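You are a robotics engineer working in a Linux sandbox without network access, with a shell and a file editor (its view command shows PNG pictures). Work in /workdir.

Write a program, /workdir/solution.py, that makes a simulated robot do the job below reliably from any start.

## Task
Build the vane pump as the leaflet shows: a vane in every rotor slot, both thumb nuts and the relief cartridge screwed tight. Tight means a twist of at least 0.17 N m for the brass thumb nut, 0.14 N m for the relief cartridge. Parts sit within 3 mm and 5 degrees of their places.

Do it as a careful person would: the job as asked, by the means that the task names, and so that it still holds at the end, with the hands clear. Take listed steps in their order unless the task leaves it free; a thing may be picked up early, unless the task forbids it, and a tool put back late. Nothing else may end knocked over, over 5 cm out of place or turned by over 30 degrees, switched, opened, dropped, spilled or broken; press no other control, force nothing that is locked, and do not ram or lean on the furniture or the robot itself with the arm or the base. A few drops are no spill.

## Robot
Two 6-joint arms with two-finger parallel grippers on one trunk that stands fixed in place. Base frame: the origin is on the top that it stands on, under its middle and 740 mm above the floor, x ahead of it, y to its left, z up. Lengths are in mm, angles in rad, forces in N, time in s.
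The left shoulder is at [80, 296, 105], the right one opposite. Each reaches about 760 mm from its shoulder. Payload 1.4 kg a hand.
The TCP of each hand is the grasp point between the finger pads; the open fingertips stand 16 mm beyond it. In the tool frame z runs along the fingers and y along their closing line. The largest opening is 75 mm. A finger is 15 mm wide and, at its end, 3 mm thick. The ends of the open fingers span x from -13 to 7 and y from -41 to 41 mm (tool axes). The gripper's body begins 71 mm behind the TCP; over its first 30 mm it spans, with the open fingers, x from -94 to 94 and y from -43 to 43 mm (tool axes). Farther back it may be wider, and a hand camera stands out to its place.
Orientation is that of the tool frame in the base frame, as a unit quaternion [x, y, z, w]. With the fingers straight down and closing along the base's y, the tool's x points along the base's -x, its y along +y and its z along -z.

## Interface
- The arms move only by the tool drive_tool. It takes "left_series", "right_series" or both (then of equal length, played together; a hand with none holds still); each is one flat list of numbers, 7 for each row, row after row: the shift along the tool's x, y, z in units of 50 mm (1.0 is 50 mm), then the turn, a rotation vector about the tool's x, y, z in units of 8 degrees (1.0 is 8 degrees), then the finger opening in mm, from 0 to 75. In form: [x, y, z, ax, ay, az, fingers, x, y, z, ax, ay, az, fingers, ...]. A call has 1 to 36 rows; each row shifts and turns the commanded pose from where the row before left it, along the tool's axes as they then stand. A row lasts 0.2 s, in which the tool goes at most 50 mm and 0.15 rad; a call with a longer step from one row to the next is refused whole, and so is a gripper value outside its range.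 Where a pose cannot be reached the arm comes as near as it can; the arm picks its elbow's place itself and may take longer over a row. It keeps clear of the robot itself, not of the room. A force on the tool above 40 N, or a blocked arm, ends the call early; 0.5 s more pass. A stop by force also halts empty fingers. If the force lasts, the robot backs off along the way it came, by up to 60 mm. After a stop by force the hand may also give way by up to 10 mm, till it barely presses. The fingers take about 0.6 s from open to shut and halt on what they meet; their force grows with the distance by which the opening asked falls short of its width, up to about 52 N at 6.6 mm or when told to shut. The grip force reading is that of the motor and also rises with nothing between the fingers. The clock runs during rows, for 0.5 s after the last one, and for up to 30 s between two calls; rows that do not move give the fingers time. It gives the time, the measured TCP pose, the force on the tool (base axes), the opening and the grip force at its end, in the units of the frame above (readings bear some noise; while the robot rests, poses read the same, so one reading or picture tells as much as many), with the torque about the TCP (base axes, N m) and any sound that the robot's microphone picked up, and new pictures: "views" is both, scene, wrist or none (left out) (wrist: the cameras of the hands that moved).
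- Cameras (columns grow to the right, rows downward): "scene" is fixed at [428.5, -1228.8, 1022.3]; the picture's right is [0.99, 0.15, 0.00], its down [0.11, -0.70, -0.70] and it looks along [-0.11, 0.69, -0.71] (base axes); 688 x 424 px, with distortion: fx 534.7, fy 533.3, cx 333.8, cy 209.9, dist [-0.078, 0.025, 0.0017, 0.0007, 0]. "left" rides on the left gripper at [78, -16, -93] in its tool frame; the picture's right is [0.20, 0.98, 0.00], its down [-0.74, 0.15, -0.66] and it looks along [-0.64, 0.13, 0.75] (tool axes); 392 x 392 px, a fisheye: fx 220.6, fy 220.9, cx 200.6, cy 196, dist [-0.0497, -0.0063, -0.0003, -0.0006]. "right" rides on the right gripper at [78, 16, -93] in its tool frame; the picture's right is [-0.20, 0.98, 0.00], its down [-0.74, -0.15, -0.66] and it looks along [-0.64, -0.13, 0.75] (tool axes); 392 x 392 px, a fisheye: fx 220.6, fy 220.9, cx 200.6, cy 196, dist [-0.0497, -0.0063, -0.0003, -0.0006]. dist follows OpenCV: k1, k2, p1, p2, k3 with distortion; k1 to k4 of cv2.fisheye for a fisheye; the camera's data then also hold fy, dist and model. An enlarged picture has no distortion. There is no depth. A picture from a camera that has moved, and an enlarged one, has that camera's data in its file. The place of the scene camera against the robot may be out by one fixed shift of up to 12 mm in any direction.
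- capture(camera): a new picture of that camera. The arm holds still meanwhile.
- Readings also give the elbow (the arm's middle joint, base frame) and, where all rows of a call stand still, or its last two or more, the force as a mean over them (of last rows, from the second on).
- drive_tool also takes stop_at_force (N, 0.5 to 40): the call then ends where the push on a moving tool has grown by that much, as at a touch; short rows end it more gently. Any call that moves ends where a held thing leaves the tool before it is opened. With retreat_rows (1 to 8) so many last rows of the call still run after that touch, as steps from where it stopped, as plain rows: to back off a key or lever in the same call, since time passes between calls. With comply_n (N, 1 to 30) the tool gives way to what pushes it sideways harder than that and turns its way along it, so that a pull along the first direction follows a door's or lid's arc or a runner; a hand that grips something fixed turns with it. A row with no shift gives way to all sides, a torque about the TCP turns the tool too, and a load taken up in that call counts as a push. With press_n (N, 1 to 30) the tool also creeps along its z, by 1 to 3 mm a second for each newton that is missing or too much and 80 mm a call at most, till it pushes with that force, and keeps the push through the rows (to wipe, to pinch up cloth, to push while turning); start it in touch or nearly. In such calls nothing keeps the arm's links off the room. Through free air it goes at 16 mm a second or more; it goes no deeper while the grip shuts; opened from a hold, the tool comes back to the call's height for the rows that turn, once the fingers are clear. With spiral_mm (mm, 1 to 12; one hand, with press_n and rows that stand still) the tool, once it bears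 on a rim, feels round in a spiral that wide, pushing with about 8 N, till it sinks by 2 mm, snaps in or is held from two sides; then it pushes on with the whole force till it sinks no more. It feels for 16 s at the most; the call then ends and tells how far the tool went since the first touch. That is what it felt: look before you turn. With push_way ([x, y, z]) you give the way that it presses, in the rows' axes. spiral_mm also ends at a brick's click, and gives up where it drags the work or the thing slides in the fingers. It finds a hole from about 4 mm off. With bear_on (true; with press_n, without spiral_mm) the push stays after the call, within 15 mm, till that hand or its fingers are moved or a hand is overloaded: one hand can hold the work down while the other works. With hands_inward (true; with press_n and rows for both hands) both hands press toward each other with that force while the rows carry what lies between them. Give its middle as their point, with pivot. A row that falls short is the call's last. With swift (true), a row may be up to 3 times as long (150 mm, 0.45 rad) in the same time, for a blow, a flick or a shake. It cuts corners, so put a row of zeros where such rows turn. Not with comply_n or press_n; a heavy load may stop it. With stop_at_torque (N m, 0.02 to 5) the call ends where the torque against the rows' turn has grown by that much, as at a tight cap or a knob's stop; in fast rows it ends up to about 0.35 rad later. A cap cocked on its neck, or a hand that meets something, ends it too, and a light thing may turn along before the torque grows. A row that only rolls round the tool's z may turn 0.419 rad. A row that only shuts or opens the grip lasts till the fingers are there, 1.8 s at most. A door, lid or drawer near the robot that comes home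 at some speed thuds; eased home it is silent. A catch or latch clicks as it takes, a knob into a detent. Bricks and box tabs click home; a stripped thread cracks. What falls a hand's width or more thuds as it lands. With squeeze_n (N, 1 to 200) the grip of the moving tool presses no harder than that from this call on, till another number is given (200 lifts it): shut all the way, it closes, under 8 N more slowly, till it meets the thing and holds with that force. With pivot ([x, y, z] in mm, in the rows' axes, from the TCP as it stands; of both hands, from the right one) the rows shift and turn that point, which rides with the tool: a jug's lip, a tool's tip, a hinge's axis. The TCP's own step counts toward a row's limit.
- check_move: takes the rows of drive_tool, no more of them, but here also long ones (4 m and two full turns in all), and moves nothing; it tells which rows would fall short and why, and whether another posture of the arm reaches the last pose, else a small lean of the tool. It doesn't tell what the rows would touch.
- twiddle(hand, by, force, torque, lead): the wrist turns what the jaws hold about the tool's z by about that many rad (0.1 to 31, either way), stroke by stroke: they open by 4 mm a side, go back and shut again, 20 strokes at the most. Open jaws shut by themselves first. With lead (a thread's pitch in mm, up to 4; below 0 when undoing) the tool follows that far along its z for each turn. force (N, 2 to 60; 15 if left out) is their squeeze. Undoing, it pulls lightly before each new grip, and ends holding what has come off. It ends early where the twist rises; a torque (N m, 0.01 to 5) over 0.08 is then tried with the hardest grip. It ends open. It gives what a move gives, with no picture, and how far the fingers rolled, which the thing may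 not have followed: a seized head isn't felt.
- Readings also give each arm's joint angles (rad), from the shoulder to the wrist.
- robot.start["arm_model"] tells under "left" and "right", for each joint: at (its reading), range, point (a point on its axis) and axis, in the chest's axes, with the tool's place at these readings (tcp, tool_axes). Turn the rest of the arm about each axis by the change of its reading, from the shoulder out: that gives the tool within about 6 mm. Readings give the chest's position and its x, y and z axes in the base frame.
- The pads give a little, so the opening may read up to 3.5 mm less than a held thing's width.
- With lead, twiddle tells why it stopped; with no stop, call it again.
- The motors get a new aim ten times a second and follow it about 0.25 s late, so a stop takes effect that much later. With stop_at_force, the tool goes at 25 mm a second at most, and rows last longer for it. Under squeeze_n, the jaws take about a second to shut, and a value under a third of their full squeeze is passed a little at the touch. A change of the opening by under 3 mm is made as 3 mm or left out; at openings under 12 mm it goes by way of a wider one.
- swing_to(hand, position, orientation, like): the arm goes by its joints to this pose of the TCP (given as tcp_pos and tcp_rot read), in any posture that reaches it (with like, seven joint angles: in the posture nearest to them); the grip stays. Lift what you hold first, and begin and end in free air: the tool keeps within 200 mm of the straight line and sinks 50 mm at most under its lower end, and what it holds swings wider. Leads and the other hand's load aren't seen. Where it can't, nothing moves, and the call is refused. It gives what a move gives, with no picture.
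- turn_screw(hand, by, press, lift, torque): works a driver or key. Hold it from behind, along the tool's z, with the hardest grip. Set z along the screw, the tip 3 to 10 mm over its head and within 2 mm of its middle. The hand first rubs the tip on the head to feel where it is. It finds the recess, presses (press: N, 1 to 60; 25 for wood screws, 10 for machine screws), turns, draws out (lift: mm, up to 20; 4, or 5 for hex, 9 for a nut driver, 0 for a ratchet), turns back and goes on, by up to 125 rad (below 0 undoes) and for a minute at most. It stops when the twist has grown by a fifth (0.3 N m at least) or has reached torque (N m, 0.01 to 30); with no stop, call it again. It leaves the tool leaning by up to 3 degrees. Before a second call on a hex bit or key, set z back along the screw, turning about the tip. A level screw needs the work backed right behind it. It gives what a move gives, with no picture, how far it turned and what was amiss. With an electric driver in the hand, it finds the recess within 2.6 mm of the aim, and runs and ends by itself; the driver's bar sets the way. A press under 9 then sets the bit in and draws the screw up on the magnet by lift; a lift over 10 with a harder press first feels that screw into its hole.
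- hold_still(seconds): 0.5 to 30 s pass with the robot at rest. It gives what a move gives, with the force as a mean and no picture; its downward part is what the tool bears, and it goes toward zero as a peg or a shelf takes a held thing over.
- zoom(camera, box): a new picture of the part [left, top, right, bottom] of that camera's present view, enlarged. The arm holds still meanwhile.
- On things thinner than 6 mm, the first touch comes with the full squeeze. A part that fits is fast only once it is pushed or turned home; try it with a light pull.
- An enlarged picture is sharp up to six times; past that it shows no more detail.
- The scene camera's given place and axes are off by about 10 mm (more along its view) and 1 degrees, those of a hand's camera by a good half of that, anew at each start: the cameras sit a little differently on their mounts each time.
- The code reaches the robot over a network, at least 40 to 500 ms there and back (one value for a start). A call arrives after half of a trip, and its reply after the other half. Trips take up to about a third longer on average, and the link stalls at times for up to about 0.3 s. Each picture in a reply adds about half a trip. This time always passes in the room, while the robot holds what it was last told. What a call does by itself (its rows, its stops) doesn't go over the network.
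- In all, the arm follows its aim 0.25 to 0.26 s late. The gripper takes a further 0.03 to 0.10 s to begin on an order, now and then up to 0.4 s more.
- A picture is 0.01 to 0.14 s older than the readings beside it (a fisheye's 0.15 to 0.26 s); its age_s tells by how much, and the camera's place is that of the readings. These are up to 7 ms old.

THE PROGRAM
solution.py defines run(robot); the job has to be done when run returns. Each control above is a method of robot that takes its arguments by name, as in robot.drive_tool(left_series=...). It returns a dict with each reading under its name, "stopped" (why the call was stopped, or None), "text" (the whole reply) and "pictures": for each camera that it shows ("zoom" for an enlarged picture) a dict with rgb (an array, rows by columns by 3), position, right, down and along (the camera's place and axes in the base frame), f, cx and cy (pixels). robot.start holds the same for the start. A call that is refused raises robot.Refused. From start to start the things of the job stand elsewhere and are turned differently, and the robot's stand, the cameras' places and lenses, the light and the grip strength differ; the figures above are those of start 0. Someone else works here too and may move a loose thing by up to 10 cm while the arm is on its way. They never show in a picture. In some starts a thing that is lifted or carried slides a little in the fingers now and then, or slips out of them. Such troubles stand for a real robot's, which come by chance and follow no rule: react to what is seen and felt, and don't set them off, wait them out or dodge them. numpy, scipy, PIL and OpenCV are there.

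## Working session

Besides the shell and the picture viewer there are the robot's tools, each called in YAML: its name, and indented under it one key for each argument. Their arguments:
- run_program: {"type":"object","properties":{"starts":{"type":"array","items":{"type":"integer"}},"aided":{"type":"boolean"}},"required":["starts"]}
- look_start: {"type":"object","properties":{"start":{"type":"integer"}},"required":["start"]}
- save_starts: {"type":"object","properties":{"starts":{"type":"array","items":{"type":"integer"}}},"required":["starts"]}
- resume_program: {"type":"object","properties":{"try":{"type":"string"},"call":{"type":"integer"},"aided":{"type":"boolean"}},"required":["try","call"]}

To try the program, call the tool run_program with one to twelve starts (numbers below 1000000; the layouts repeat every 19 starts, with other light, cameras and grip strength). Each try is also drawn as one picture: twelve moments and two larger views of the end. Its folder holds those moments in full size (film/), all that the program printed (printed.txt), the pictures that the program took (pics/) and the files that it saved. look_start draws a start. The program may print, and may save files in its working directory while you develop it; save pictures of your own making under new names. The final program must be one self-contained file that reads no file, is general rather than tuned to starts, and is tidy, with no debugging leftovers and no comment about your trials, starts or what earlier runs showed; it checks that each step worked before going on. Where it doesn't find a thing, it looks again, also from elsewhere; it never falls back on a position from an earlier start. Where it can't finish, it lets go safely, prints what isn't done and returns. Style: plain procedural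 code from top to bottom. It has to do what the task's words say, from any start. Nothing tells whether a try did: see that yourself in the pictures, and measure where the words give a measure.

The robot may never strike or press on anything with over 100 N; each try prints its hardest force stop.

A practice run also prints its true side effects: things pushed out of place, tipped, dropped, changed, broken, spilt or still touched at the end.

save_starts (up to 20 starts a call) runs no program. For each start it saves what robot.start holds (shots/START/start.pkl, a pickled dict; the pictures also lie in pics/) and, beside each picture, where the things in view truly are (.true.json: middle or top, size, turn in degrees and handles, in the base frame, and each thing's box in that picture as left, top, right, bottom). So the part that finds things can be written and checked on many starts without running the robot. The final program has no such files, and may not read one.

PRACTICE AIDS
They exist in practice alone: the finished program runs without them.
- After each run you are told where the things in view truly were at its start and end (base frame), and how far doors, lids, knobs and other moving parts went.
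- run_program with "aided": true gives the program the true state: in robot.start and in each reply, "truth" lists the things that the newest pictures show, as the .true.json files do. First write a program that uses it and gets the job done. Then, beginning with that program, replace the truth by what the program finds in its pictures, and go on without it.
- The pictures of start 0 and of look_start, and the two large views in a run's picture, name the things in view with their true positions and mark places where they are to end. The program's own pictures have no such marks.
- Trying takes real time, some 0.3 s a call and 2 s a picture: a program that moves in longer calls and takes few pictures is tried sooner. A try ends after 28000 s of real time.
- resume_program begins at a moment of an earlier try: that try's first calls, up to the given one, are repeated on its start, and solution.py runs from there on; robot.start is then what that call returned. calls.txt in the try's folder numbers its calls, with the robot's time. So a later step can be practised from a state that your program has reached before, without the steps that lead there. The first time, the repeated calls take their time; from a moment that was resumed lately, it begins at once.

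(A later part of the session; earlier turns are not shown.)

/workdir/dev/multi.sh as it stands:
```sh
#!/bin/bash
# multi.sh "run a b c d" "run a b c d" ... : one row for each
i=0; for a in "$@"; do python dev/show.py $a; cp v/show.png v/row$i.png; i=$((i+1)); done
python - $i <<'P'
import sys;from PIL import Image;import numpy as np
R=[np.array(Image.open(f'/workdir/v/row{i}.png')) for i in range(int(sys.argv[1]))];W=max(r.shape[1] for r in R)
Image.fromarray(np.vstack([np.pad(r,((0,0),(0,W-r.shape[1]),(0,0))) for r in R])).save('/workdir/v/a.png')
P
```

run_program:
  starts: [134,135,136,142,143,145,148,149,144,140,151,137]
  aided: true

```text
start 134: the program ran to its end; ended at 1697 s after 1521 calls; force stops 0; side effects: none; picture: runs/038_start134/film.png
truly, at the start (base frame, mm): bronze port plate middle [317.0, 173.0, 4.0], turned -5.0 degrees; cam ring middle [424.0, 68.0, 12.0], turned -161.0 degrees; slotted rotor middle [189.0, -61.0, 12.0], turned 152.0 degrees; pump vane middle [211.0, -313.0, 16.0], turned -1.0 degrees; pump vane middle [211.0, -353.0, 16.0], turned -1.0 degrees; pump vane middle [210.0, -393.0, 16.0], turned -1.0 degrees; pump vane middle [210.0, -433.0, 16.0], turned -1.0 degrees; pump vane middle [251.0, -313.0, 16.0], turned -1.0 degrees; pump vane middle [251.0, -353.0, 16.0], turned -1.0 degrees; pump vane middle [250.0, -393.0, 16.0], turned -1.0 degrees; pump vane middle [250.0, -433.0, 16.0], turned -1.0 degrees; clear pump cover middle [345.0, 316.0, 6.0], turned -149.0 degrees; brass thumb nut middle [219.0, -157.0, 7.0], turned 33.0 degrees; brass thumb nut middle [380.0, -145.0, 7.0], turned 39.0 degrees; relief cartridge middle [397.0, -297.0, 13.0], turned 148.0 degrees; vane holder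 middle [230.0, -373.0, 6.0], turned -91.0 degrees
truly, at the end (base frame, mm): bronze port plate middle [295.0, -60.0, 48.0], turned 90.0 degrees; cam ring middle [295.0, -60.0, 64.0], turned -90.0 degrees; slotted rotor middle [295.0, -60.0, 64.0], turned 90.0 degrees; clear pump cover middle [295.0, -60.0, 82.0], turned 90.0 degrees; brass thumb nut middle [295.0, -20.0, 95.0], turned 11.0 degrees; brass thumb nut middle [295.0, -100.0, 95.0], turned 157.0 degrees; relief cartridge middle [295.0, -152.0, 39.0], turned -168.0 degrees; vane holder middle [231.0, -375.0, 6.0], turned -91.0 degrees; cartridge holder middle [365.0, -425.0, 9.0], turned -90.0 degrees
The pump is built.

start 135: the program ran to its end; ended at 2586 s after 1484 calls; force stops 0; side effects: none; picture: runs/038_start135/film.png
truly, at the start (base frame, mm): bronze port plate middle [125.0, -64.0, 4.0], turned 153.0 degrees; cam ring middle [433.0, -156.0, 12.0], turned -148.0 degrees; slotted rotor middle [369.0, -14.0, 12.0], turned 106.0 degrees; pump vane middle [139.0, -426.0, 16.0], turned 33.0 degrees; pump vane middle [161.0, -460.0, 16.0], turned 33.0 degrees; pump vane middle [182.0, -493.0, 16.0], turned 33.0 degrees; pump vane middle [204.0, -527.0, 16.0], turned 33.0 degrees; pump vane middle [173.0, -404.0, 16.0], turned 33.0 degrees; pump vane middle [194.0, -438.0, 16.0], turned 33.0 degrees; pump vane middle [216.0, -472.0, 16.0], turned 33.0 degrees; pump vane middle [238.0, -505.0, 16.0], turned 33.0 degrees; clear pump cover middle [364.0, 178.0, 6.0], turned 66.0 degrees; brass thumb nut middle [98.0, -175.0, 7.0], turned 14.0 degrees; brass thumb nut middle [328.0, -386.0, 7.0], turned -163.0 degrees; relief cartridge middle [223.0, -640.0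, 13.0], turned -35.0 degrees; vane holder middle [188.0, -466.0, 6.0], turned -57.0 degrees
truly, at the end (base frame, mm): bronze port plate middle [295.0, -160.0, 48.0], turned -90.0 degrees; cam ring middle [295.0, -160.0, 64.0], turned -90.0 degrees; slotted rotor middle [295.0, -160.0, 64.0], turned 90.0 degrees; pump vane middle [309.0, -160.0, 64.0], turned -180.0 degrees; pump vane middle [283.0, -150.0, 64.0], turned 134.0 degrees; pump vane middle [305.0, -171.0, 64.0], turned 134.0 degrees; pump vane middle [278.0, -161.0, 64.0], turned 180.0 degrees; pump vane middle [305.0, -150.0, 64.0], turned 45.0 degrees; pump vane middle [283.0, -172.0, 64.0], turned 45.0 degrees; pump vane middle [294.0, -176.0, 64.0], turned 90.0 degrees; pump vane middle [295.0, -145.0, 64.0], turned 91.0 degrees; clear pump cover middle [295.0, -160.0, 82.0], turned 90.0 degrees; brass thumb nut middle [295.0, -200.0, 95.0], turned 93.0 degrees; brass thumb nut middle [295.0, -120.0, 95.0], turned -133.0 degrees; relief cartridge middle [295.0, -252.0, 39.0], turned -95.0 degrees; vane holder middle [188.0, -467.0, 6.0], turned -57.0 degrees
Trouble: the right arm was stopped: stopped in row 5 (right hand): the held thing left the tool; the commanded pose is now the measured one.
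Trouble: the thumb nut is not where it was.
Trouble: the relief cartridge does not go into its place.
Trouble: the relief cartridge does not go into its place.
The pump is built.

start 136: the program ran to its end; ended at 1268 s after 908 calls; force stops 0; side effects: none; picture: runs/038_start136/film.png
truly, at the start (base frame, mm): bronze port plate middle [208.0, -247.0, 4.0], turned 46.0 degrees; cam ring middle [240.0, -3.0, 12.0], turned -50.0 degrees; slotted rotor middle [180.0, -85.0, 12.0], turned -17.0 degrees; pump vane middle [471.0, -388.0, 16.0], turned 24.0 degrees; pump vane middle [488.0, -425.0, 16.0], turned 24.0 degrees; pump vane middle [504.0, -461.0, 16.0], turned 24.0 degrees; pump vane middle [520.0, -498.0, 16.0], turned 24.0 degrees; pump vane middle [508.0, -372.0, 16.0], turned 24.0 degrees; pump vane middle [524.0, -409.0, 16.0], turned 24.0 degrees; pump vane middle [541.0, -445.0, 16.0], turned 24.0 degrees; pump vane middle [557.0, -482.0, 16.0], turned 24.0 degrees; clear pump cover middle [76.0, 95.0, 6.0], turned 48.0 degrees; brass thumb nut middle [451.0, -310.0, 7.0], turned 122.0 degrees; brass thumb nut middle [685.0, -285.0, 7.0], turned -46.0 degrees; relief cartridge middle [590.0, -335.0, 13.0], turned -152.0 degrees; leaflet middle [504.0, 4.0, 133.0], turned -48.0 degrees
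truly, at the end (base frame, mm): bronze port plate middle [321.0, -188.0, 48.0], turned -45.0 degrees; cam ring middle [322.0, -188.0, 64.0], turned 135.0 degrees; slotted rotor middle [321.0, -187.0, 64.0], turned -45.0 degrees; pump vane middle [310.0, -177.0, 64.0], turned -45.0 degrees; pump vane middle [321.0, -172.0, 64.0], turned 90.0 degrees; pump vane middle [332.0, -198.0, 64.0], turned -43.0 degrees; pump vane middle [336.0, -188.0, 64.0], turned 0.0 degrees; pump vane middle [321.0, -202.0, 64.0], turned 90.0 degrees; pump vane middle [304.0, -187.0, 64.0], turned 1.0 degrees; pump vane middle [309.0, -199.0, 64.0], turned 45.0 degrees; pump vane middle [333.0, -176.0, 64.0], turned 45.0 degrees; clear pump cover middle [3.0, 130.0, 6.0], turned 43.0 degrees; brass thumb nut middle [451.0, -310.0, 7.0], turned 122.0 degrees; brass thumb nut middle [685.0, -285.0, 7.0], turned -46.0 degrees; relief cartridge middle [590.0, -335.0, 13.0], turned -152.0 degrees; vane holder middle [515.0, -435.0, 6.0], turned -66.0 degrees
Trouble: the cover is not where it was.
Trouble: the cover is not where it was.
Trouble: the cover is nowhere to be seen.
Trouble: the cover is nowhere to be seen.
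Trouble: the cover is nowhere to be seen.
Trouble: the cover is nowhere to be seen.
Trouble: the cover is nowhere to be seen.
Not done: cover, first thumb nut, second thumb nut, relief cartridge.

start 142: the program ran to its end; ended at 2097 s after 1792 calls; force stops 0; side effects: none; picture: runs/038_start142/film.png
truly, at the start (base frame, mm): bronze port plate middle [282.0, 169.0, 4.0], turned 113.0 degrees; cam ring middle [432.0, -95.0, 12.0], turned 47.0 degrees; slotted rotor middle [126.0, -46.0, 12.0], turned -75.0 degrees; pump vane middle [178.0, -232.0, 16.0], turned 14.0 degrees; pump vane middle [188.0, -271.0, 16.0], turned 14.0 degrees; pump vane middle [197.0, -309.0, 16.0], turned 14.0 degrees; pump vane middle [207.0, -348.0, 16.0], turned 14.0 degrees; pump vane middle [217.0, -222.0, 16.0], turned 14.0 degrees; pump vane middle [226.0, -261.0, 16.0], turned 14.0 degrees; pump vane middle [236.0, -300.0, 16.0], turned 14.0 degrees; pump vane middle [245.0, -339.0, 16.0], turned 14.0 degrees; clear pump cover middle [237.0, 323.0, 6.0], turned 28.0 degrees; brass thumb nut middle [451.0, -455.0, 7.0], turned 3.0 degrees; relief cartridge middle [326.0, -256.0, 13.0], turned -27.0 degrees; cartridge holder middle [365.0, -425.0, 9.0], turned -90.0 degrees; vane holder middle [212.0, -285.0, 6.0], turned -76.0 degrees
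truly, at the end (base frame, mm): bronze port plate middle [295.0, -60.0, 48.0], turned 90.0 degrees; cam ring middle [295.0, -60.0, 64.0], turned 90.0 degrees; slotted rotor middle [295.0, -60.0, 64.0], turned -90.0 degrees; clear pump cover middle [295.0, -61.0, 82.0], turned -90.0 degrees; brass thumb nut middle [295.0, -100.0, 95.0], turned 145.0 degrees; brass thumb nut middle [295.0, -20.0, 95.0], turned -124.0 degrees; relief cartridge middle [295.0, -152.0, 39.0], turned -67.0 degrees; vane holder middle [216.0, -283.0, 6.0], turned -77.0 degrees; cartridge holder middle [365.0, -425.0, 9.0], turned -90.0 degrees
Trouble: the vane does not go into its place.
Trouble: the vane does not go into a pocket.
Trouble: the vane does not go into a pocket.
The pump is built.

start 143: the program ran to its end; ended at 1670 s after 1145 calls; force stops 0; side effects: none; picture: runs/038_start143/film.png
truly, at the start (base frame, mm): bronze port plate middle [75.0, -147.0, 4.0], turned -45.0 degrees; cam ring middle [391.0, 36.0, 12.0], turned 84.0 degrees; slotted rotor middle [215.0, -37.0, 12.0], turned -40.0 degrees; pump vane middle [171.0, -388.0, 16.0], turned 1.0 degrees; pump vane middle [172.0, -428.0, 16.0], turned 1.0 degrees; pump vane middle [173.0, -468.0, 16.0], turned 1.0 degrees; pump vane middle [174.0, -508.0, 16.0], turned 1.0 degrees; pump vane middle [211.0, -387.0, 16.0], turned 1.0 degrees; pump vane middle [212.0, -427.0, 16.0], turned 1.0 degrees; pump vane middle [213.0, -467.0, 16.0], turned 1.0 degrees; pump vane middle [214.0, -507.0, 16.0], turned 1.0 degrees; clear pump cover middle [464.0, 144.0, 6.0], turned -6.0 degrees; brass thumb nut middle [400.0, -154.0, 7.0], turned -50.0 degrees; brass thumb nut middle [400.0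, -308.0, 7.0], turned 10.0 degrees; relief cartridge middle [468.0, -449.0, 13.0], turned 56.0 degrees; vane holder middle [193.0, -447.0, 6.0], turned -89.0 degrees
truly, at the end (base frame, mm): bronze port plate middle [295.0, -160.0, 48.0], turned -90.0 degrees; cam ring middle [295.0, -160.0, 64.0], turned 90.0 degrees; slotted rotor middle [295.0, -160.0, 64.0], turned -90.0 degrees; pump vane middle [294.0, -176.0, 64.0], turned 90.0 degrees; pump vane middle [278.0, -160.0, 64.0], turned 1.0 degrees; pump vane middle [305.0, -150.0, 64.0], turned 45.0 degrees; pump vane middle [306.0, -171.0, 64.0], turned -45.0 degrees; pump vane middle [310.0, -160.0, 64.0], turned 1.0 degrees; pump vane middle [282.0, -173.0, 64.0], turned 41.0 degrees; pump vane middle [283.0, -149.0, 64.0], turned -45.0 degrees; pump vane middle [295.0, -146.0, 64.0], turned 90.0 degrees; clear pump cover middle [295.0, -160.0, 82.0], turned 90.0 degrees; brass thumb nut middle [295.0, -120.0, 95.0], turned 16.0 degrees; brass thumb nut middle [295.0, -200.0, 95.0], turned 68.0 degrees; relief cartridge middle [295.0, -252.0, 39.0], turned -110.0 degrees; vane holder middle [192.0, -449.0, 6.0], turned -89.0 degrees
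Trouble: the thumb nut is not where it was.
The pump is built.

start 145: the program ran to its end; ended at 1537 s after 1089 calls; force stops 0; side effects: none; picture: runs/038_start145/film.png
truly, at the start (base frame, mm): bronze port plate middle [473.0, -94.0, 4.0], turned 100.0 degrees; cam ring middle [169.0, -121.0, 12.0], turned 60.0 degrees; slotted rotor middle [376.0, -18.0, 12.0], turned 77.0 degrees; pump vane middle [400.0, -399.0, 16.0], turned 64.0 degrees; pump vane middle [436.0, -416.0, 16.0], turned 64.0 degrees; pump vane middle [472.0, -434.0, 16.0], turned 64.0 degrees; pump vane middle [508.0, -451.0, 16.0], turned 64.0 degrees; pump vane middle [417.0, -363.0, 16.0], turned 64.0 degrees; pump vane middle [453.0, -380.0, 16.0], turned 64.0 degrees; pump vane middle [489.0, -398.0, 16.0], turned 64.0 degrees; clear pump cover middle [245.0, 63.0, 6.0], turned 16.0 degrees; brass thumb nut middle [259.0, -232.0, 7.0], turned 67.0 degrees; brass thumb nut middle [669.0, -220.0, 7.0], turned -84.0 degrees; relief cartridge middle [540.0, -342.0, 13.0], turned 35.0 degrees; vane holder middle [462.0, -407.0, 6.0], turned -26.0 degrees; cartridge holder middle [629.0, -325.0, 9.0], turned -45.0 degrees
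truly, at the end (base frame, mm): bronze port plate middle [321.0, -117.0, 48.0], turned 135.0 degrees; cam ring middle [321.0, -117.0, 64.0], turned -45.0 degrees; slotted rotor middle [321.0, -117.0, 64.0], turned 45.0 degrees; pump vane middle [332.0, -106.0, 64.0], turned 45.0 degrees; pump vane middle [321.0, -101.0, 64.0], turned 90.0 degrees; pump vane middle [331.0, -127.0, 64.0], turned 135.0 degrees; pump vane middle [305.0, -117.0, 64.0], turned 0.0 degrees; pump vane middle [336.0, -117.0, 64.0], turned 0.0 degrees; pump vane middle [309.0, -128.0, 64.0], turned 46.0 degrees; pump vane middle [321.0, -133.0, 64.0], turned -91.0 degrees; clear pump cover middle [321.0, -117.0, 82.0], turned -45.0 degrees; brass thumb nut middle [293.0, -88.0, 95.0], turned -178.0 degrees; brass thumb nut middle [350.0, -145.0, 95.0], turned 25.0 degrees; relief cartridge middle [387.0, -182.0, 39.0], turned -89.0 degrees; vane holder middle [467.0, -409.0, 6.0], turned -26.0 degrees
The pump is built.

start 148: the program ran to its end; ended at 1980 s after 1455 calls; force stops 0; side effects: none; picture: runs/038_start148/film.png
truly, at the start (base frame, mm): bronze port plate middle [444.0, -88.0, 4.0], turned -123.0 degrees; cam ring middle [125.0, -76.0, 12.0], turned 103.0 degrees; slotted rotor middle [331.0, 46.0, 12.0], turned -118.0 degrees; pump vane middle [454.0, -337.0, 16.0], turned 55.0 degrees; pump vane middle [487.0, -360.0, 16.0], turned 55.0 degrees; pump vane middle [519.0, -383.0, 16.0], turned 55.0 degrees; pump vane middle [552.0, -406.0, 16.0], turned 55.0 degrees; pump vane middle [477.0, -305.0, 16.0], turned 55.0 degrees; pump vane middle [510.0, -327.0, 16.0], turned 55.0 degrees; pump vane middle [542.0, -350.0, 16.0], turned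 55.0 degrees; pump vane middle [575.0, -373.0, 16.0], turned 55.0 degrees; clear pump cover middle [197.0, 231.0, 6.0], turned -151.0 degrees; brass thumb nut middle [405.0, -384.0, 7.0], turned 118.0 degrees; brass thumb nut middle [659.0, -389.0, 7.0], turned -109.0 degrees; relief cartridge middle [441.0, -239.0, 13.0], turned -129.0 degrees; vane holder middle [514.0, -355.0, 6.0], turned -35.0 degrees
truly, at the end (base frame, mm): bronze port plate middle [321.0, -117.0, 48.0], turned 135.0 degrees; cam ring middle [321.0, -117.0, 64.0], turned 135.0 degrees; slotted rotor middle [322.0, -117.0, 64.0], turned -135.0 degrees; pump vane middle [336.0, -117.0, 64.0], turned 0.0 degrees; pump vane middle [322.0, -103.0, 64.0], turned -90.0 degrees; pump vane middle [305.0, -117.0, 64.0], turned -180.0 degrees; pump vane middle [311.0, -107.0, 64.0], turned -44.0 degrees; pump vane middle [310.0, -128.0, 64.0], turned 45.0 degrees; pump vane middle [332.0, -107.0, 64.0], turned -134.0 degrees; pump vane middle [321.0, -133.0, 64.0], turned -90.0 degrees; pump vane middle [333.0, -128.0, 64.0], turned -43.0 degrees; clear pump cover middle [321.0, -117.0, 82.0], turned -45.0 degrees; brass thumb nut middle [293.0, -88.0, 95.0], turned -98.0 degrees; brass thumb nut middle [350.0, -145.0, 95.0], turned 10.0 degrees; relief cartridge middle [387.0, -182.0, 39.0], turned -156.0 degrees; vane holder middle [520.0, -358.0, 6.0], turned -35.0 degrees
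Trouble: the vane cannot be fitted as it sits in the fingers.
The pump is built.

start 149: the program ran to its end; ended at 2264 s after 1575 calls; force stops 0; side effects: none; picture: runs/038_start149/film.png
truly, at the start (base frame, mm): bronze port plate middle [212.0, 244.0, 4.0], turned -89.0 degrees; cam ring middle [521.0, 364.0, 12.0], turned -61.0 degrees; slotted rotor middle [446.0, 126.0, 12.0], turned -36.0 degrees; clear pump cover middle [758.0, 373.0, 6.0], turned 31.0 degrees; brass thumb nut middle [92.0, 155.0, 7.0], turned 38.0 degrees; brass thumb nut middle [335.0, -151.0, 7.0], turned -146.0 degrees; relief cartridge middle [416.0, 48.0, 13.0], turned -26.0 degrees; cartridge holder middle [170.0, -134.0, 9.0], turned -135.0 degrees; leaflet middle [618.0, -13.0, 133.0], turned -139.0 degrees; vane holder middle [157.0, 29.0, 6.0], turned -128.0 degrees; leaflet middle [793.0, -199.0, 133.0], turned 45.0 degrees
truly, at the end (base frame, mm): bronze port plate middle [378.0, 173.0, 48.0], turned -135.0 degrees; cam ring middle [378.0, 174.0, 64.0], turned 45.0 degrees; slotted rotor middle [378.0, 173.0, 64.0], turned -45.0 degrees; clear pump cover middle [379.0, 173.0, 82.0], turned 45.0 degrees; brass thumb nut middle [407.0, 202.0, 95.0], turned 153.0 degrees; brass thumb nut middle [350.0, 145.0, 95.0], turned 28.0 degrees; relief cartridge middle [313.0, 108.0, 39.0], turned -140.0 degrees; cartridge holder middle [170.0, -134.0, 9.0], turned -135.0 degrees; vane holder middle [159.0, 29.0, 6.0], turned -128.0 degrees
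The pump is built.

start 144: the program ran to its end; ended at 1996 s after 1501 calls; force stops 0; side effects: none; picture: runs/038_start144/film.png
truly, at the start (base frame, mm): bronze port plate middle [534.0, 279.0, 4.0], turned -139.0 degrees; cam ring middle [473.0, 77.0, 12.0], turned 38.0 degrees; slotted rotor middle [331.0, 306.0, 12.0], turned -43.0 degrees; pump vane middle [223.0, 102.0, 16.0], turned -75.0 degrees; pump vane middle [185.0, 91.0, 16.0], turned -75.0 degrees; pump vane middle [146.0, 81.0, 16.0], turned -75.0 degrees; pump vane middle [107.0, 71.0, 16.0], turned -75.0 degrees; pump vane middle [234.0, 63.0, 16.0], turned -75.0 degrees; pump vane middle [195.0, 53.0, 16.0], turned -75.0 degrees; pump vane middle [156.0, 43.0, 16.0], turned -75.0 degrees; pump vane middle [118.0, 32.0, 16.0], turned -75.0 degrees; clear pump cover middle [565.0, 444.0, 6.0], turned 73.0 degrees; brass thumb nut middle [52.0, 94.0, 7.0], turned -25.0 degrees; brass thumb nut middle [375.0, -91.0, 7.0], turned 33.0 degrees; relief cartridge middle [30.0, -91.0, 13.0], turned 65.0 degrees; cartridge holder middle [170.0, -134.0, 9.0], turned -135.0 degrees
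truly, at the end (base frame, mm): bronze port plate middle [378.0, 173.0, 48.0], turned 45.0 degrees; cam ring middle [378.0, 173.0, 64.0], turned -135.0 degrees; slotted rotor middle [378.0, 173.0, 64.0], turned -45.0 degrees; clear pump cover middle [378.0, 173.0, 82.0], turned 45.0 degrees; brass thumb nut middle [407.0, 202.0, 95.0], turned 40.0 degrees; brass thumb nut middle [350.0, 145.0, 95.0], turned 117.0 degrees; relief cartridge middle [313.0, 108.0, 39.0], turned 70.0 degrees; cartridge holder middle [170.0, -134.0, 9.0], turned -135.0 degrees; vane holder middle [170.0, 66.0, 6.0], turned -165.0 degrees
Trouble: the relief cartridge is not where it was.
The pump is built.

start 140: the program ran to its end; ended at 1740 s after 1460 calls; force stops 0; side effects: none; picture: runs/038_start140/film.png
truly, at the start (base frame, mm): bronze port plate middle [172.0, -101.0, 4.0], turned -104.0 degrees; cam ring middle [238.0, 18.0, 12.0], turned 137.0 degrees; slotted rotor middle [471.0, -187.0, 12.0], turned -52.0 degrees; pump vane middle [384.0, -363.0, 16.0], turned 19.0 degrees; pump vane middle [397.0, -400.0, 16.0], turned 19.0 degrees; pump vane middle [410.0, -438.0, 16.0], turned 19.0 degrees; pump vane middle [423.0, -476.0, 16.0], turned 19.0 degrees; pump vane middle [421.0, -349.0, 16.0], turned 19.0 degrees; pump vane middle [435.0, -387.0, 16.0], turned 19.0 degrees; pump vane middle [448.0, -425.0, 16.0], turned 19.0 degrees; pump vane middle [461.0, -463.0, 16.0], turned 19.0 degrees; brass thumb nut middle [544.0, -515.0, 7.0], turned 62.0 degrees; brass thumb nut middle [266.0, -329.0, 7.0], turned -168.0 degrees; relief cartridge middle [669.0, -485.0, 13.0], turned 26.0 degrees; vane holder middle [422.0, -413.0, 6.0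], turned -71.0 degrees; cartridge holder middle [629.0, -396.0, 9.0], turned -45.0 degrees
truly, at the end (base frame, mm): bronze port plate middle [322.0, -188.0, 48.0], turned 135.0 degrees; cam ring middle [322.0, -187.0, 64.0], turned -45.0 degrees; slotted rotor middle [321.0, -187.0, 64.0], turned -45.0 degrees; pump vane middle [310.0, -199.0, 64.0], turned 45.0 degrees; pump vane middle [332.0, -198.0, 64.0], turned -46.0 degrees; pump vane middle [304.0, -187.0, 64.0], turned 1.0 degrees; pump vane middle [310.0, -176.0, 64.0], turned -45.0 degrees; pump vane middle [336.0, -188.0, 64.0], turned 0.0 degrees; pump vane middle [331.0, -177.0, 64.0], turned 45.0 degrees; pump vane middle [321.0, -204.0, 64.0], turned 90.0 degrees; pump vane middle [321.0, -172.0, 64.0], turned 90.0 degrees; clear pump cover middle [321.0, -187.0, 82.0], turned -45.0 degrees; brass thumb nut middle [350.0, -216.0, 95.0], turned 42.0 degrees; brass thumb nut middle [293.0, -159.0, 95.0], turned -31.0 degrees; relief cartridge middle [387.0, -252.0, 39.0], turned -83.0 degrees; vane holder middle [422.0, -413.0, 6.0], turned -70.0 degrees
Trouble: the fingers did not get round the cover.
The pump is built.

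start 151: the program ran to its end; ended at 1757 s after 1189 calls; force stops 0; side effects: none; picture: runs/038_start151/film.png
truly, at the start (base frame, mm): bronze port plate middle [471.0, -158.0, 4.0], turned -82.0 degrees; cam ring middle [108.0, -44.0, 12.0], turned 63.0 degrees; slotted rotor middle [298.0, -45.0, 12.0], turned -13.0 degrees; pump vane middle [461.0, -370.0, 16.0], turned 43.0 degrees; clear pump cover middle [247.0, 171.0, 6.0], turned 15.0 degrees; brass thumb nut middle [416.0, -513.0, 7.0], turned 106.0 degrees; brass thumb nut middle [466.0, -290.0, 7.0], turned -153.0 degrees; relief cartridge middle [523.0, -327.0, 13.0], turned 119.0 degrees; leaflet middle [694.0, 227.0, 133.0], turned 135.0 degrees; leaflet middle [553.0, 24.0, 133.0], turned -44.0 degrees; vane holder middle [487.0, -428.0, 6.0], turned -47.0 degrees; fitting holder middle [682.0, 605.0, 10.0], turned 135.0 degrees
truly, at the end (base frame, mm): bronze port plate middle [322.0, -188.0, 48.0], turned 135.0 degrees; cam ring middle [322.0, -188.0, 64.0], turned -45.0 degrees; slotted rotor middle [321.0, -188.0, 64.0], turned -45.0 degrees; pump vane middle [310.0, -177.0, 64.0], turned -45.0 degrees; pump vane middle [304.0, -188.0, 64.0], turned 2.0 degrees; pump vane middle [321.0, -173.0, 64.0], turned 90.0 degrees; pump vane middle [336.0, -188.0, 64.0], turned -180.0 degrees; pump vane middle [310.0, -199.0, 64.0], turned 45.0 degrees; pump vane middle [332.0, -177.0, 64.0], turned 45.0 degrees; pump vane middle [332.0, -198.0, 64.0], turned -44.0 degrees; pump vane middle [322.0, -203.0, 64.0], turned -90.0 degrees; clear pump cover middle [321.0, -187.0, 82.0], turned 135.0 degrees; brass thumb nut middle [350.0, -216.0, 95.0], turned -121.0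 degrees; brass thumb nut middle [293.0, -159.0, 95.0], turned -33.0 degrees; relief cartridge middle [387.0, -252.0, 39.0], turned -156.0 degrees; vane holder middle [487.0, -427.0, 6.0], turned -47.0 degrees
The pump is built.

start 137: the program ran to its end; ended at 1938 s after 1133 calls; force stops 0; side effects: none; picture: runs/038_start137/film.png
truly, at the start (base frame, mm): bronze port plate middle [251.0, 63.0, 4.0], turned 125.0 degrees; cam ring middle [473.0, -144.0, 12.0], turned -141.0 degrees; slotted rotor middle [197.0, -105.0, 12.0], turned -162.0 degrees; pump vane middle [359.0, -368.0, 16.0], turned 15.0 degrees; pump vane middle [369.0, -407.0, 16.0], turned 15.0 degrees; pump vane middle [379.0, -445.0, 16.0], turned 15.0 degrees; pump vane middle [389.0, -484.0, 16.0], turned 15.0 degrees; pump vane middle [398.0, -358.0, 16.0], turned 15.0 degrees; pump vane middle [408.0, -396.0, 16.0], turned 15.0 degrees; pump vane middle [418.0, -435.0, 16.0], turned 15.0 degrees; pump vane middle [428.0, -474.0, 16.0], turned 15.0 degrees; clear pump cover middle [162.0, 194.0, 6.0], turned 7.0 degrees; brass thumb nut middle [317.0, -28.0, 7.0], turned -150.0 degrees; brass thumb nut middle [504.0, -237.0, 7.0], turned -51.0 degrees; relief cartridge middle [532.0, -473.0, 13.0], turned 45.0 degrees; vane holder middle [394.0, -421.0, 6.0], turned -75.0 degrees
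truly, at the end (base frame, mm): bronze port plate middle [322.0, -188.0, 48.0], turned -45.0 degrees; cam ring middle [322.0, -188.0, 64.0], turned 135.0 degrees; slotted rotor middle [322.0, -188.0, 64.0], turned 135.0 degrees; pump vane middle [336.0, -188.0, 64.0], turned 0.0 degrees; pump vane middle [322.0, -171.0, 64.0], turned 90.0 degrees; pump vane middle [332.0, -177.0, 64.0], turned 45.0 degrees; pump vane middle [332.0, -199.0, 64.0], turned -45.0 degrees; pump vane middle [310.0, -199.0, 64.0], turned 45.0 degrees; pump vane middle [304.0, -188.0, 64.0], turned -1.0 degrees; pump vane middle [321.0, -203.0, 64.0], turned 90.0 degrees; pump vane middle [311.0, -177.0, 64.0], turned -45.0 degrees; clear pump cover middle [321.0, -187.0, 82.0], turned 135.0 degrees; brass thumb nut middle [293.0, -159.0, 95.0], turned -67.0 degrees; brass thumb nut middle [350.0, -216.0, 95.0], turned 72.0 degrees; relief cartridge middle [387.0, -252.0, 39.0], turned -176.0 degrees; vane holder middle [395.0, -421.0, 6.0], turned -75.0 degrees
The pump is built.
```

```bash
cd /workdir; grep -c "SHORT\|ANCHOR" runs/038*/log.txt; grep -h "SHORT\|ANCHOR" runs/038*/log.txt | cut -c1-250 | head -30; awk '/STEP 13/,0' runs/038_start136/log.txt | cut -c1-170 | head -80
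```

```text
runs/038_start134/log.txt:0
runs/038_start135/log.txt:0
runs/038_start136/log.txt:0
runs/038_start137/log.txt:0
runs/038_start140/log.txt:23
runs/038_start142/log.txt:0
runs/038_start143/log.txt:0
runs/038_start144/log.txt:0
runs/038_start145/log.txt:0
runs/038_start148/log.txt:0
runs/038_start149/log.txt:0
runs/038_start151/log.txt:0
 597.4 SHORT right [ 1.41  0.82  1.04  1.24 -0.03 -0.9 ] [  8.55  18.57  26.26 -36.61  -7.84 -12.61] ["right hand out of reach, approached as far as the arm can: row 2 (row 2: the arm would meet the robot's body; short by 13.0 mm and 0.017 rad)"]
 597.4 ANCHOR [ 1.41  0.82  1.04  1.24 -0.03 -0.9 ] it found no way there; nothing moved
 599.6 SHORT right [ 1.41  0.82  1.04  1.25 -0.03 -0.9 ] [  1.62  32.26   0.05 -30.23 -12.96  19.31] ["right hand out of reach, approached as far as the arm can: row 1 (row 1: the arm would meet the robot's body; short by 15.0 mm and 0.017 rad)"]
 599.6 ANCHOR [ 1.41  0.82  1.04  1.25 -0.03 -0.9 ] it found no way there; nothing moved
 601.5 SHORT right [ 1.41  0.82  1.04  1.25 -0.03 -0.9 ] [  1.62  35.73  -0.19 -31.85 -14.88  21.55] ["right hand out of reach, approached as far as the arm can: row 1 (row 1: the arm would meet the robot's body; short by 17.0 mm and 0.035 rad)"]
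 601.5 ANCHOR [ 1.41  0.82  1.04  1.25 -0.03 -0.9 ] it found no way there; nothing moved
 603.3 SHORT right [ 1.41  0.82  1.04  1.25 -0.03 -0.9 ] [  1.77  38.77   0.16 -34.48 -16.79  23.79] ["right hand out of reach, approached as far as the arm can: row 1 (row 1: the arm would meet the robot's body; short by 19.0 mm and 0.035 rad)"]
 603.3 ANCHOR [ 1.41  0.82  1.04  1.25 -0.03 -0.9 ] it found no way there; nothing moved
 605.2 SHORT right [ 1.41  0.82  1.04  1.25 -0.03 -0.9 ] [  1.62  42.42  -0.19 -35.86 -18.71  26.05] ["right hand out of reach, approached as far as the arm can: row 1 (row 1: the arm would meet the robot's body; short by 20.0 mm and 0.035 rad)"]
 605.2 ANCHOR [ 1.41  0.82  1.04  1.25 -0.03 -0.9 ] it found no way there; nothing moved
 607.0 SHORT right [ 1.41  0.82  1.04  1.25 -0.03 -0.9 ] [  1.12  45.9    0.2  -37.95 -18.61  28.79] ["right hand out of reach, approached as far as the arm can: row 1 (row 1: the arm would meet the robot's body; short by 23.0 mm and 0.035 rad)"]
 607.0 ANCHOR [ 1.41  0.82  1.04  1.25 -0.03 -0.9 ] it found no way there; nothing moved
 608.9 SHORT right [ 1.41  0.82  1.04  1.25 -0.03 -0.9 ] [  1.62  49.64  -0.19 -39.49  -0.42  32.35] ["right hand out of reach, approached as far as the arm can: row 1 (row 1: the arm would meet the robot's body; short by 22.0 mm and 0.035 rad)"]
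 608.9 ANCHOR [ 1.41  0.82  1.04  1.25 -0.03 -0.9 ] it found no way there; nothing moved
 610.7 SHORT right [ 1.41  0.82  1.04  1.25 -0.03 -0.9 ] [  1.62  53.82  -0.19 -40.81  -0.42  34.45] ["right hand out of reach, approached as far as the arm can: row 1 (row 1: the arm would meet the robot's body; short by 25.0 mm and 0.035 rad)"]
 610.7 ANCHOR [ 1.41  0.82  1.04  1.25 -0.03 -0.9 ] it found no way there; nothing moved
 612.6 SHORT right [ 1.41  0.82  1.04  1.25 -0.03 -0.9 ] [  1.64  57.67  -0.83 -42.42  -0.42  36.67] ["right hand out of reach, approached as far as the arm can: row 1 (row 1: the arm would meet the robot's body; short by 26.0 mm and 0.035 rad)"]
 612.6 ANCHOR [ 1.41  0.82  1.04  1.25 -0.03 -0.9 ] it found no way there; nothing moved
 614.4 SHORT right [ 1.41  0.82  1.04  1.25 -0.03 -0.9 ] [  1.62  60.86  -0.19 -44.45  -0.42  38.89] ["right hand out of reach, approached as far as the arm can: row 1 (row 1: the arm would meet the robot's body; short by 27.0 mm and 0.052 rad)"]
 614.4 ANCHOR [ 1.41  0.82  1.04  1.25 -0.03 -0.9 ] it found no way there; nothing moved
 616.3 SHORT right [ 1.41  0.82  1.04  1.25 -0.03 -0.9 ] [  1.62  64.35  -0.19 -46.29  -0.42  40.99] ["right hand out of reach, approached as far as the arm can: row 1 (row 1: the arm would meet the robot's body; short by 28.0 mm and 0.052 rad)"]
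 616.3 ANCHOR [ 1.41  0.82  1.04  1.25 -0.03 -0.9 ] it found no way there; nothing moved
 619.1 ANCHOR [ 1.41  0.82  1.04  1.25 -0.03 -0.9 ] it found no way there; nothing moved
 596.5 STEP 13 stack ['cover', 76.0]
 604.9 #162 cover r f881 score 0.66 len 1219 [-2.24  2.07  8.35  1.3  -0.05  1.47]
 604.9 plan cover tilt 10.000000000000028 [ 1.41  0.77  1.15  1.33  0.14 -0.76] [ 0.18  0.16  1.78  1.28  0.16 -1.14]
 619.9 #163 cover r f536 score 0.04 len 1402 [-10.05   3.98   0.37  -1.26   0.11   2.74]
 619.9 #164 cover r f376 score 0.07 len 731 [19.89 30.55 -0.86 -1.    0.3  15.53]
 619.9 TROUBLE the cover is not where it was
 619.9     sight_or_lose:266 < pick:89 < fetch:135 < fit_part:193 < stack:210 < attempt:49
 637.6 #165 wide r f206 score 0.00 len 0 [0. 0. 0. 0. 0. 0.]
 637.6 #166 ? cover r f917 score 0.61 len 1168 [  2.95 -10.52   9.8    0.8    0.33  44.65]
 650.7 #167 cover r f1249 score 0.16 len 1351 [-18.83 -25.89  -1.59   0.05  -0.97   1.17]
 672.3 #168 pump l f490 score 0.43 len 2753 [ 7.5  -1.16 10.11 -0.45 -1.78 -0.7 ]
 678.8 #169 pump l f481 score 0.49 len 4190 [-2.62 -0.63 -1.14  0.13  0.68  0.19]
 688.9 #170 pump l f485 score 0.40 len 4164 [-3.65 -1.77  0.3   0.24  1.04 -0.47]
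 693.6 #171 pump l f439 score 0.49 len 3519 [-0.75 -3.79  0.9  -0.84  0.09  0.14]
 699.2 #172 pump l f449 score 0.47 len 4208 [-0.99  2.53 -0.18  0.62  0.13 -0.04]
 711.0 #173 pump l f452 score 0.42 len 4209 [-2.28  0.04 -0.82  0.47  0.64 -0.17]
 721.7 #174 cover l f505 score 0.52 len 1115 [ 1.63 -6.12  6.1   0.63  1.11 -2.24]
 731.0 relay cover left tilt 0.0 60 [-2.04 -0.23  2.44  0.93 -0.02 -0.85] [165.69 -11.37   0.  ]
 762.1 #175 cover l f640 score 0.53 len 1628 [-0.45 -0.34  1.21  0.78 -0.09  0.71]
 765.1 #176 cover l f615 score 0.06 len 1700 [-7.75 -3.09 -1.02 -1.93 -0.49  2.76]
 765.1 TROUBLE the cover is not where it was
 765.1     sight_or_lose:266 < pick:95 < relay:114 < fetch:136 < fit_part:193 < stack:210 < attempt:49
 792.5 #177 wide r f206 score 0.00 len 0 [0. 0. 0. 0. 0. 0.]
 792.5 #178 ? cover r f1264 score 0.17 len 792 [-21.1   17.25  -0.7    1.51  -1.5   66.74]
 801.2 #179 wide r f206 score 0.00 len 0 [0. 0. 0. 0. 0. 0.]
 801.2 #180 ? cover r f1462 score 0.15 len 831 [ 13.23 -15.39  -1.03  -0.78  -0.04 160.34]
 805.3 #181 wide r f206 score 0.00 len 0 [0. 0. 0. 0. 0. 0.]
 808.6 #182 wide r f206 score 0.00 len 0 [0. 0. 0. 0. 0. 0.]
 808.6 #183 ? cover r f1005 score 0.18 len 1210 [-19.61 -21.65   5.27   2.81   2.78  47.43]
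 808.6 #184 ? cover r f1462 score 0.17 len 652 [-20.55   9.24   0.25   0.45  -0.93 102.53]
 817.8 #185 wide r f206 score 0.00 len 0 [0. 0. 0. 0. 0. 0.]
 821.3 #186 wide r f206 score 0.00 len 0 [0. 0. 0. 0. 0. 0.]
 821.3 #187 ? cover r f1407 score 0.14 len 888 [ 13.15  21.38   1.43   1.31  -0.94 163.31]
 825.2 #188 wide r f206 score 0.00 len 0 [0. 0. 0. 0. 0. 0.]
 825.2 #189 ? cover r f1462 score 0.14 len 524 [  4.61  11.87  -1.98  -0.48   0.28 158.82]
 829.2 #190 wide r f206 score 0.00 len 0 [0. 0. 0. 0. 0. 0.]
 829.2 #191 ? cover r f1462 score 0.13 len 677 [-19.39  15.91   0.07  -0.19   0.29 100.44]
 837.7 #192 wide r f206 score 0.00 len 0 [0. 0. 0. 0. 0. 0.]
 842.4 #193 wide l f206 score 0.00 len 0 [0. 0. 0. 0. 0. 0.]
 845.8 #194 wide l f206 score 0.00 len 0 [0. 0. 0. 0. 0. 0.]
 849.1 #195 wide l f206 score 0.00 len 0 [0. 0. 0. 0. 0. 0.]
 856.9 #196 wide l f206 score 0.00 len 0 [0. 0. 0. 0. 0. 0.]
 860.4 #197 wide l f206 score 0.00 len 0 [0. 0. 0. 0. 0. 0.]
 863.7 #198 wide l f206 score 0.00 len 0 [0. 0. 0. 0. 0. 0.]
 867.0 #199 wide l f206 score 0.00 len 0 [0. 0. 0. 0. 0. 0.]
 875.0 #200 wide l f206 score 0.00 len 0 [0. 0. 0. 0. 0. 0.]
 875.0 TROUBLE the cover is nowhere to be seen
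 875.0     look_for:29 < stack:210 < attempt:49
 890.1 #201 wide r f206 score 0.00 len 0 [0. 0. 0. 0. 0. 0.]
 890.1 #202 ? cover r f1274 score 0.17 len 792 [-21.44  21.16  -0.28   2.24  -1.56  66.32]
 898.9 #203 wide r f206 score 0.00 len 0 [0. 0. 0. 0. 0. 0.]
 898.9 #204 ? cover r f1462 score 0.16 len 823 [ 15.28 -15.62  -1.64   1.15  -0.04 158.51]
 902.7 #205 wide r f206 score 0.00 len 0 [0. 0. 0. 0. 0. 0.]
 906.1 #206 wide r f206 score 0.00 len 0 [0. 0. 0. 0. 0. 0.]
 906.1 #207 ? cover r f1006 score 0.15 len 913 [ 4.52 13.07 -0.01 -2.01  2.85 70.71]
 914.5 #208 wide r f206 score 0.00 len 0 [0. 0. 0. 0. 0. 0.]
 917.9 #209 wide r f206 score 0.00 len 0 [0. 0. 0. 0. 0. 0.]
 917.9 #210 ? cover r f1395 score 0.12 len 877 [ -9.86  16.84  -0.59   1.39  -1.19 157.07]
 921.7 #211 wide r f206 score 0.00 len 0 [0. 0. 0. 0. 0. 0.]
 921.7 #212 ? cover r f1462 score 0.13 len 523 [  6.06  11.58  -2.44  -0.39   0.07 158.93]
 925.5 #213 wide r f206 score 0.00 len 0 [0. 0. 0. 0. 0. 0.]
 933.6 #214 wide r f206 score 0.00 len 0 [0. 0. 0. 0. 0. 0.]
 938.4 #215 wide l f206 score 0.00 len 0 [0. 0. 0. 0. 0. 0.]
 941.6 #216 wide l f206 score 0.00 len 0 [0. 0. 0. 0. 0. 0.]
 945.0 #217 wide l f206 score 0.00 len 0 [0. 0. 0. 0. 0. 0.]
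 952.8 #218 wide l f206 score 0.00 len 0 [0. 0. 0. 0. 0. 0.]
 956.3 #219 wide l f206 score 0.00 len 0 [0. 0. 0. 0. 0. 0.]
 959.6 #220 wide l f206 score 0.00 len 0 [0. 0. 0. 0. 0. 0.]
 959.6 #221 ? cover l f547 score 0.21 len 1123 [-23.92  -6.8   -1.53  -4.94  -4.38 160.72]
 959.6 #222 ? cover l f1353 score 0.13 len 1007 [ 27.11  -5.74   0.58  -0.84  -1.07 148.76]
 964.1 #223 wide l f206 score 0.00 len 0 [0. 0. 0. 0. 0. 0.]
 971.8 #224 wide l f206 score 0.00 len 0 [0. 0. 0. 0. 0. 0.]
 971.8 TROUBLE the cover is nowhere to be seen
 971.8     look_for:29 < stack:210 < attempt:49
 986.9 #225 wide r f206 score 0.00 len 0 [0. 0. 0. 0. 0. 0.]
 986.9 #226 ? cover r f1235 score 0.16 len 776 [-24.11  25.12   0.38   1.32  -1.89  66.56]
 995.6 #227 wide r f206 score 0.00 len 0 [0. 0. 0. 0. 0. 0.]
 995.6 #228 ? cover r f1459 score 0.17 len 811 [ 19.67 -18.8   -1.33   1.26   0.54 162.98]
 999.6 #229 wide r f206 score 0.00 len 0 [0. 0. 0. 0. 0. 0.]
1002.9 #230 wide r f206 score 0.00 len 0 [0. 0. 0. 0. 0. 0.]
```

View /workdir/runs/038_start136/film.png

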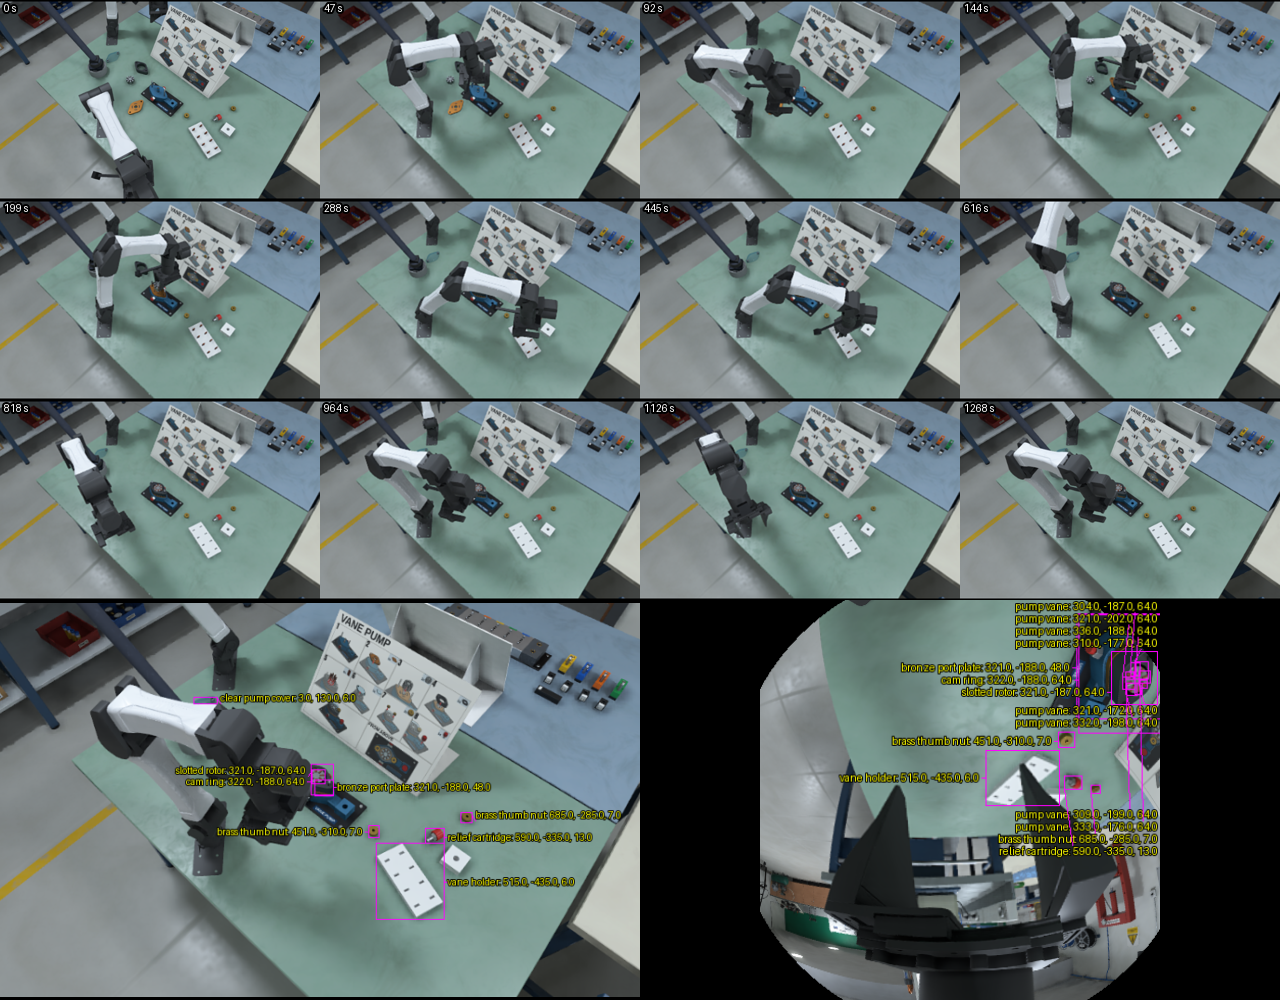

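```bash
cd /workdir; cat dev/show.py; dev/multi.sh "038_start136 175 176 177r 178" "038_start136 193r 194r 195r 196r" "038_start136 220r 221 199r 200r"
```

```text
# usage: show.py run n1 n2 ... : draws kept views with the fitted shape
exec(open('/workdir/dev/dv.py').read())
from PIL import Image
K={k.n:k for k in kept(sys.argv[1])};ims=[]
for a in sys.argv[2:]:
    k=K[int(a.rstrip('r'))];name=k.tag.replace('held ','').replace('seated ','').replace('? ','')
    kind={'pump':PUMP,'cartridge holder':BLOCK}.get(name) or KINDS.get(name)
    items=[]
    if kind is not None and not a.endswith('r'):
        if name=='relief cartridge' and not (k.tag.startswith('seated') or k.T[2,3]>16 and not k.tag.startswith('held')): kind=LYING_CARTRIDGE
        items=[(kind.shape,k.T)]
    im=draw(k.view,items,[placed(k.hand,fingers_shape(k.width))],up=440/max(k.view.rgb.shape))
    cv2.putText(im,'%d %s %.2f'%(k.n,k.tag,getattr(k,'score',0)),(3,14),0,.5,(255,255,0),1)
    p=np.zeros((440,440,3),np.uint8);p[:im.shape[0],:im.shape[1]]=im[:440,:440];ims.append(p)
c=min(4,len(ims));ims+=[ims[0]*0]*(-len(ims)%c)
Image.fromarray(np.vstack([np.hstack(ims[i:i+c]) for i in range(0,len(ims),c)])).save('/workdir/v/show.png')
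```

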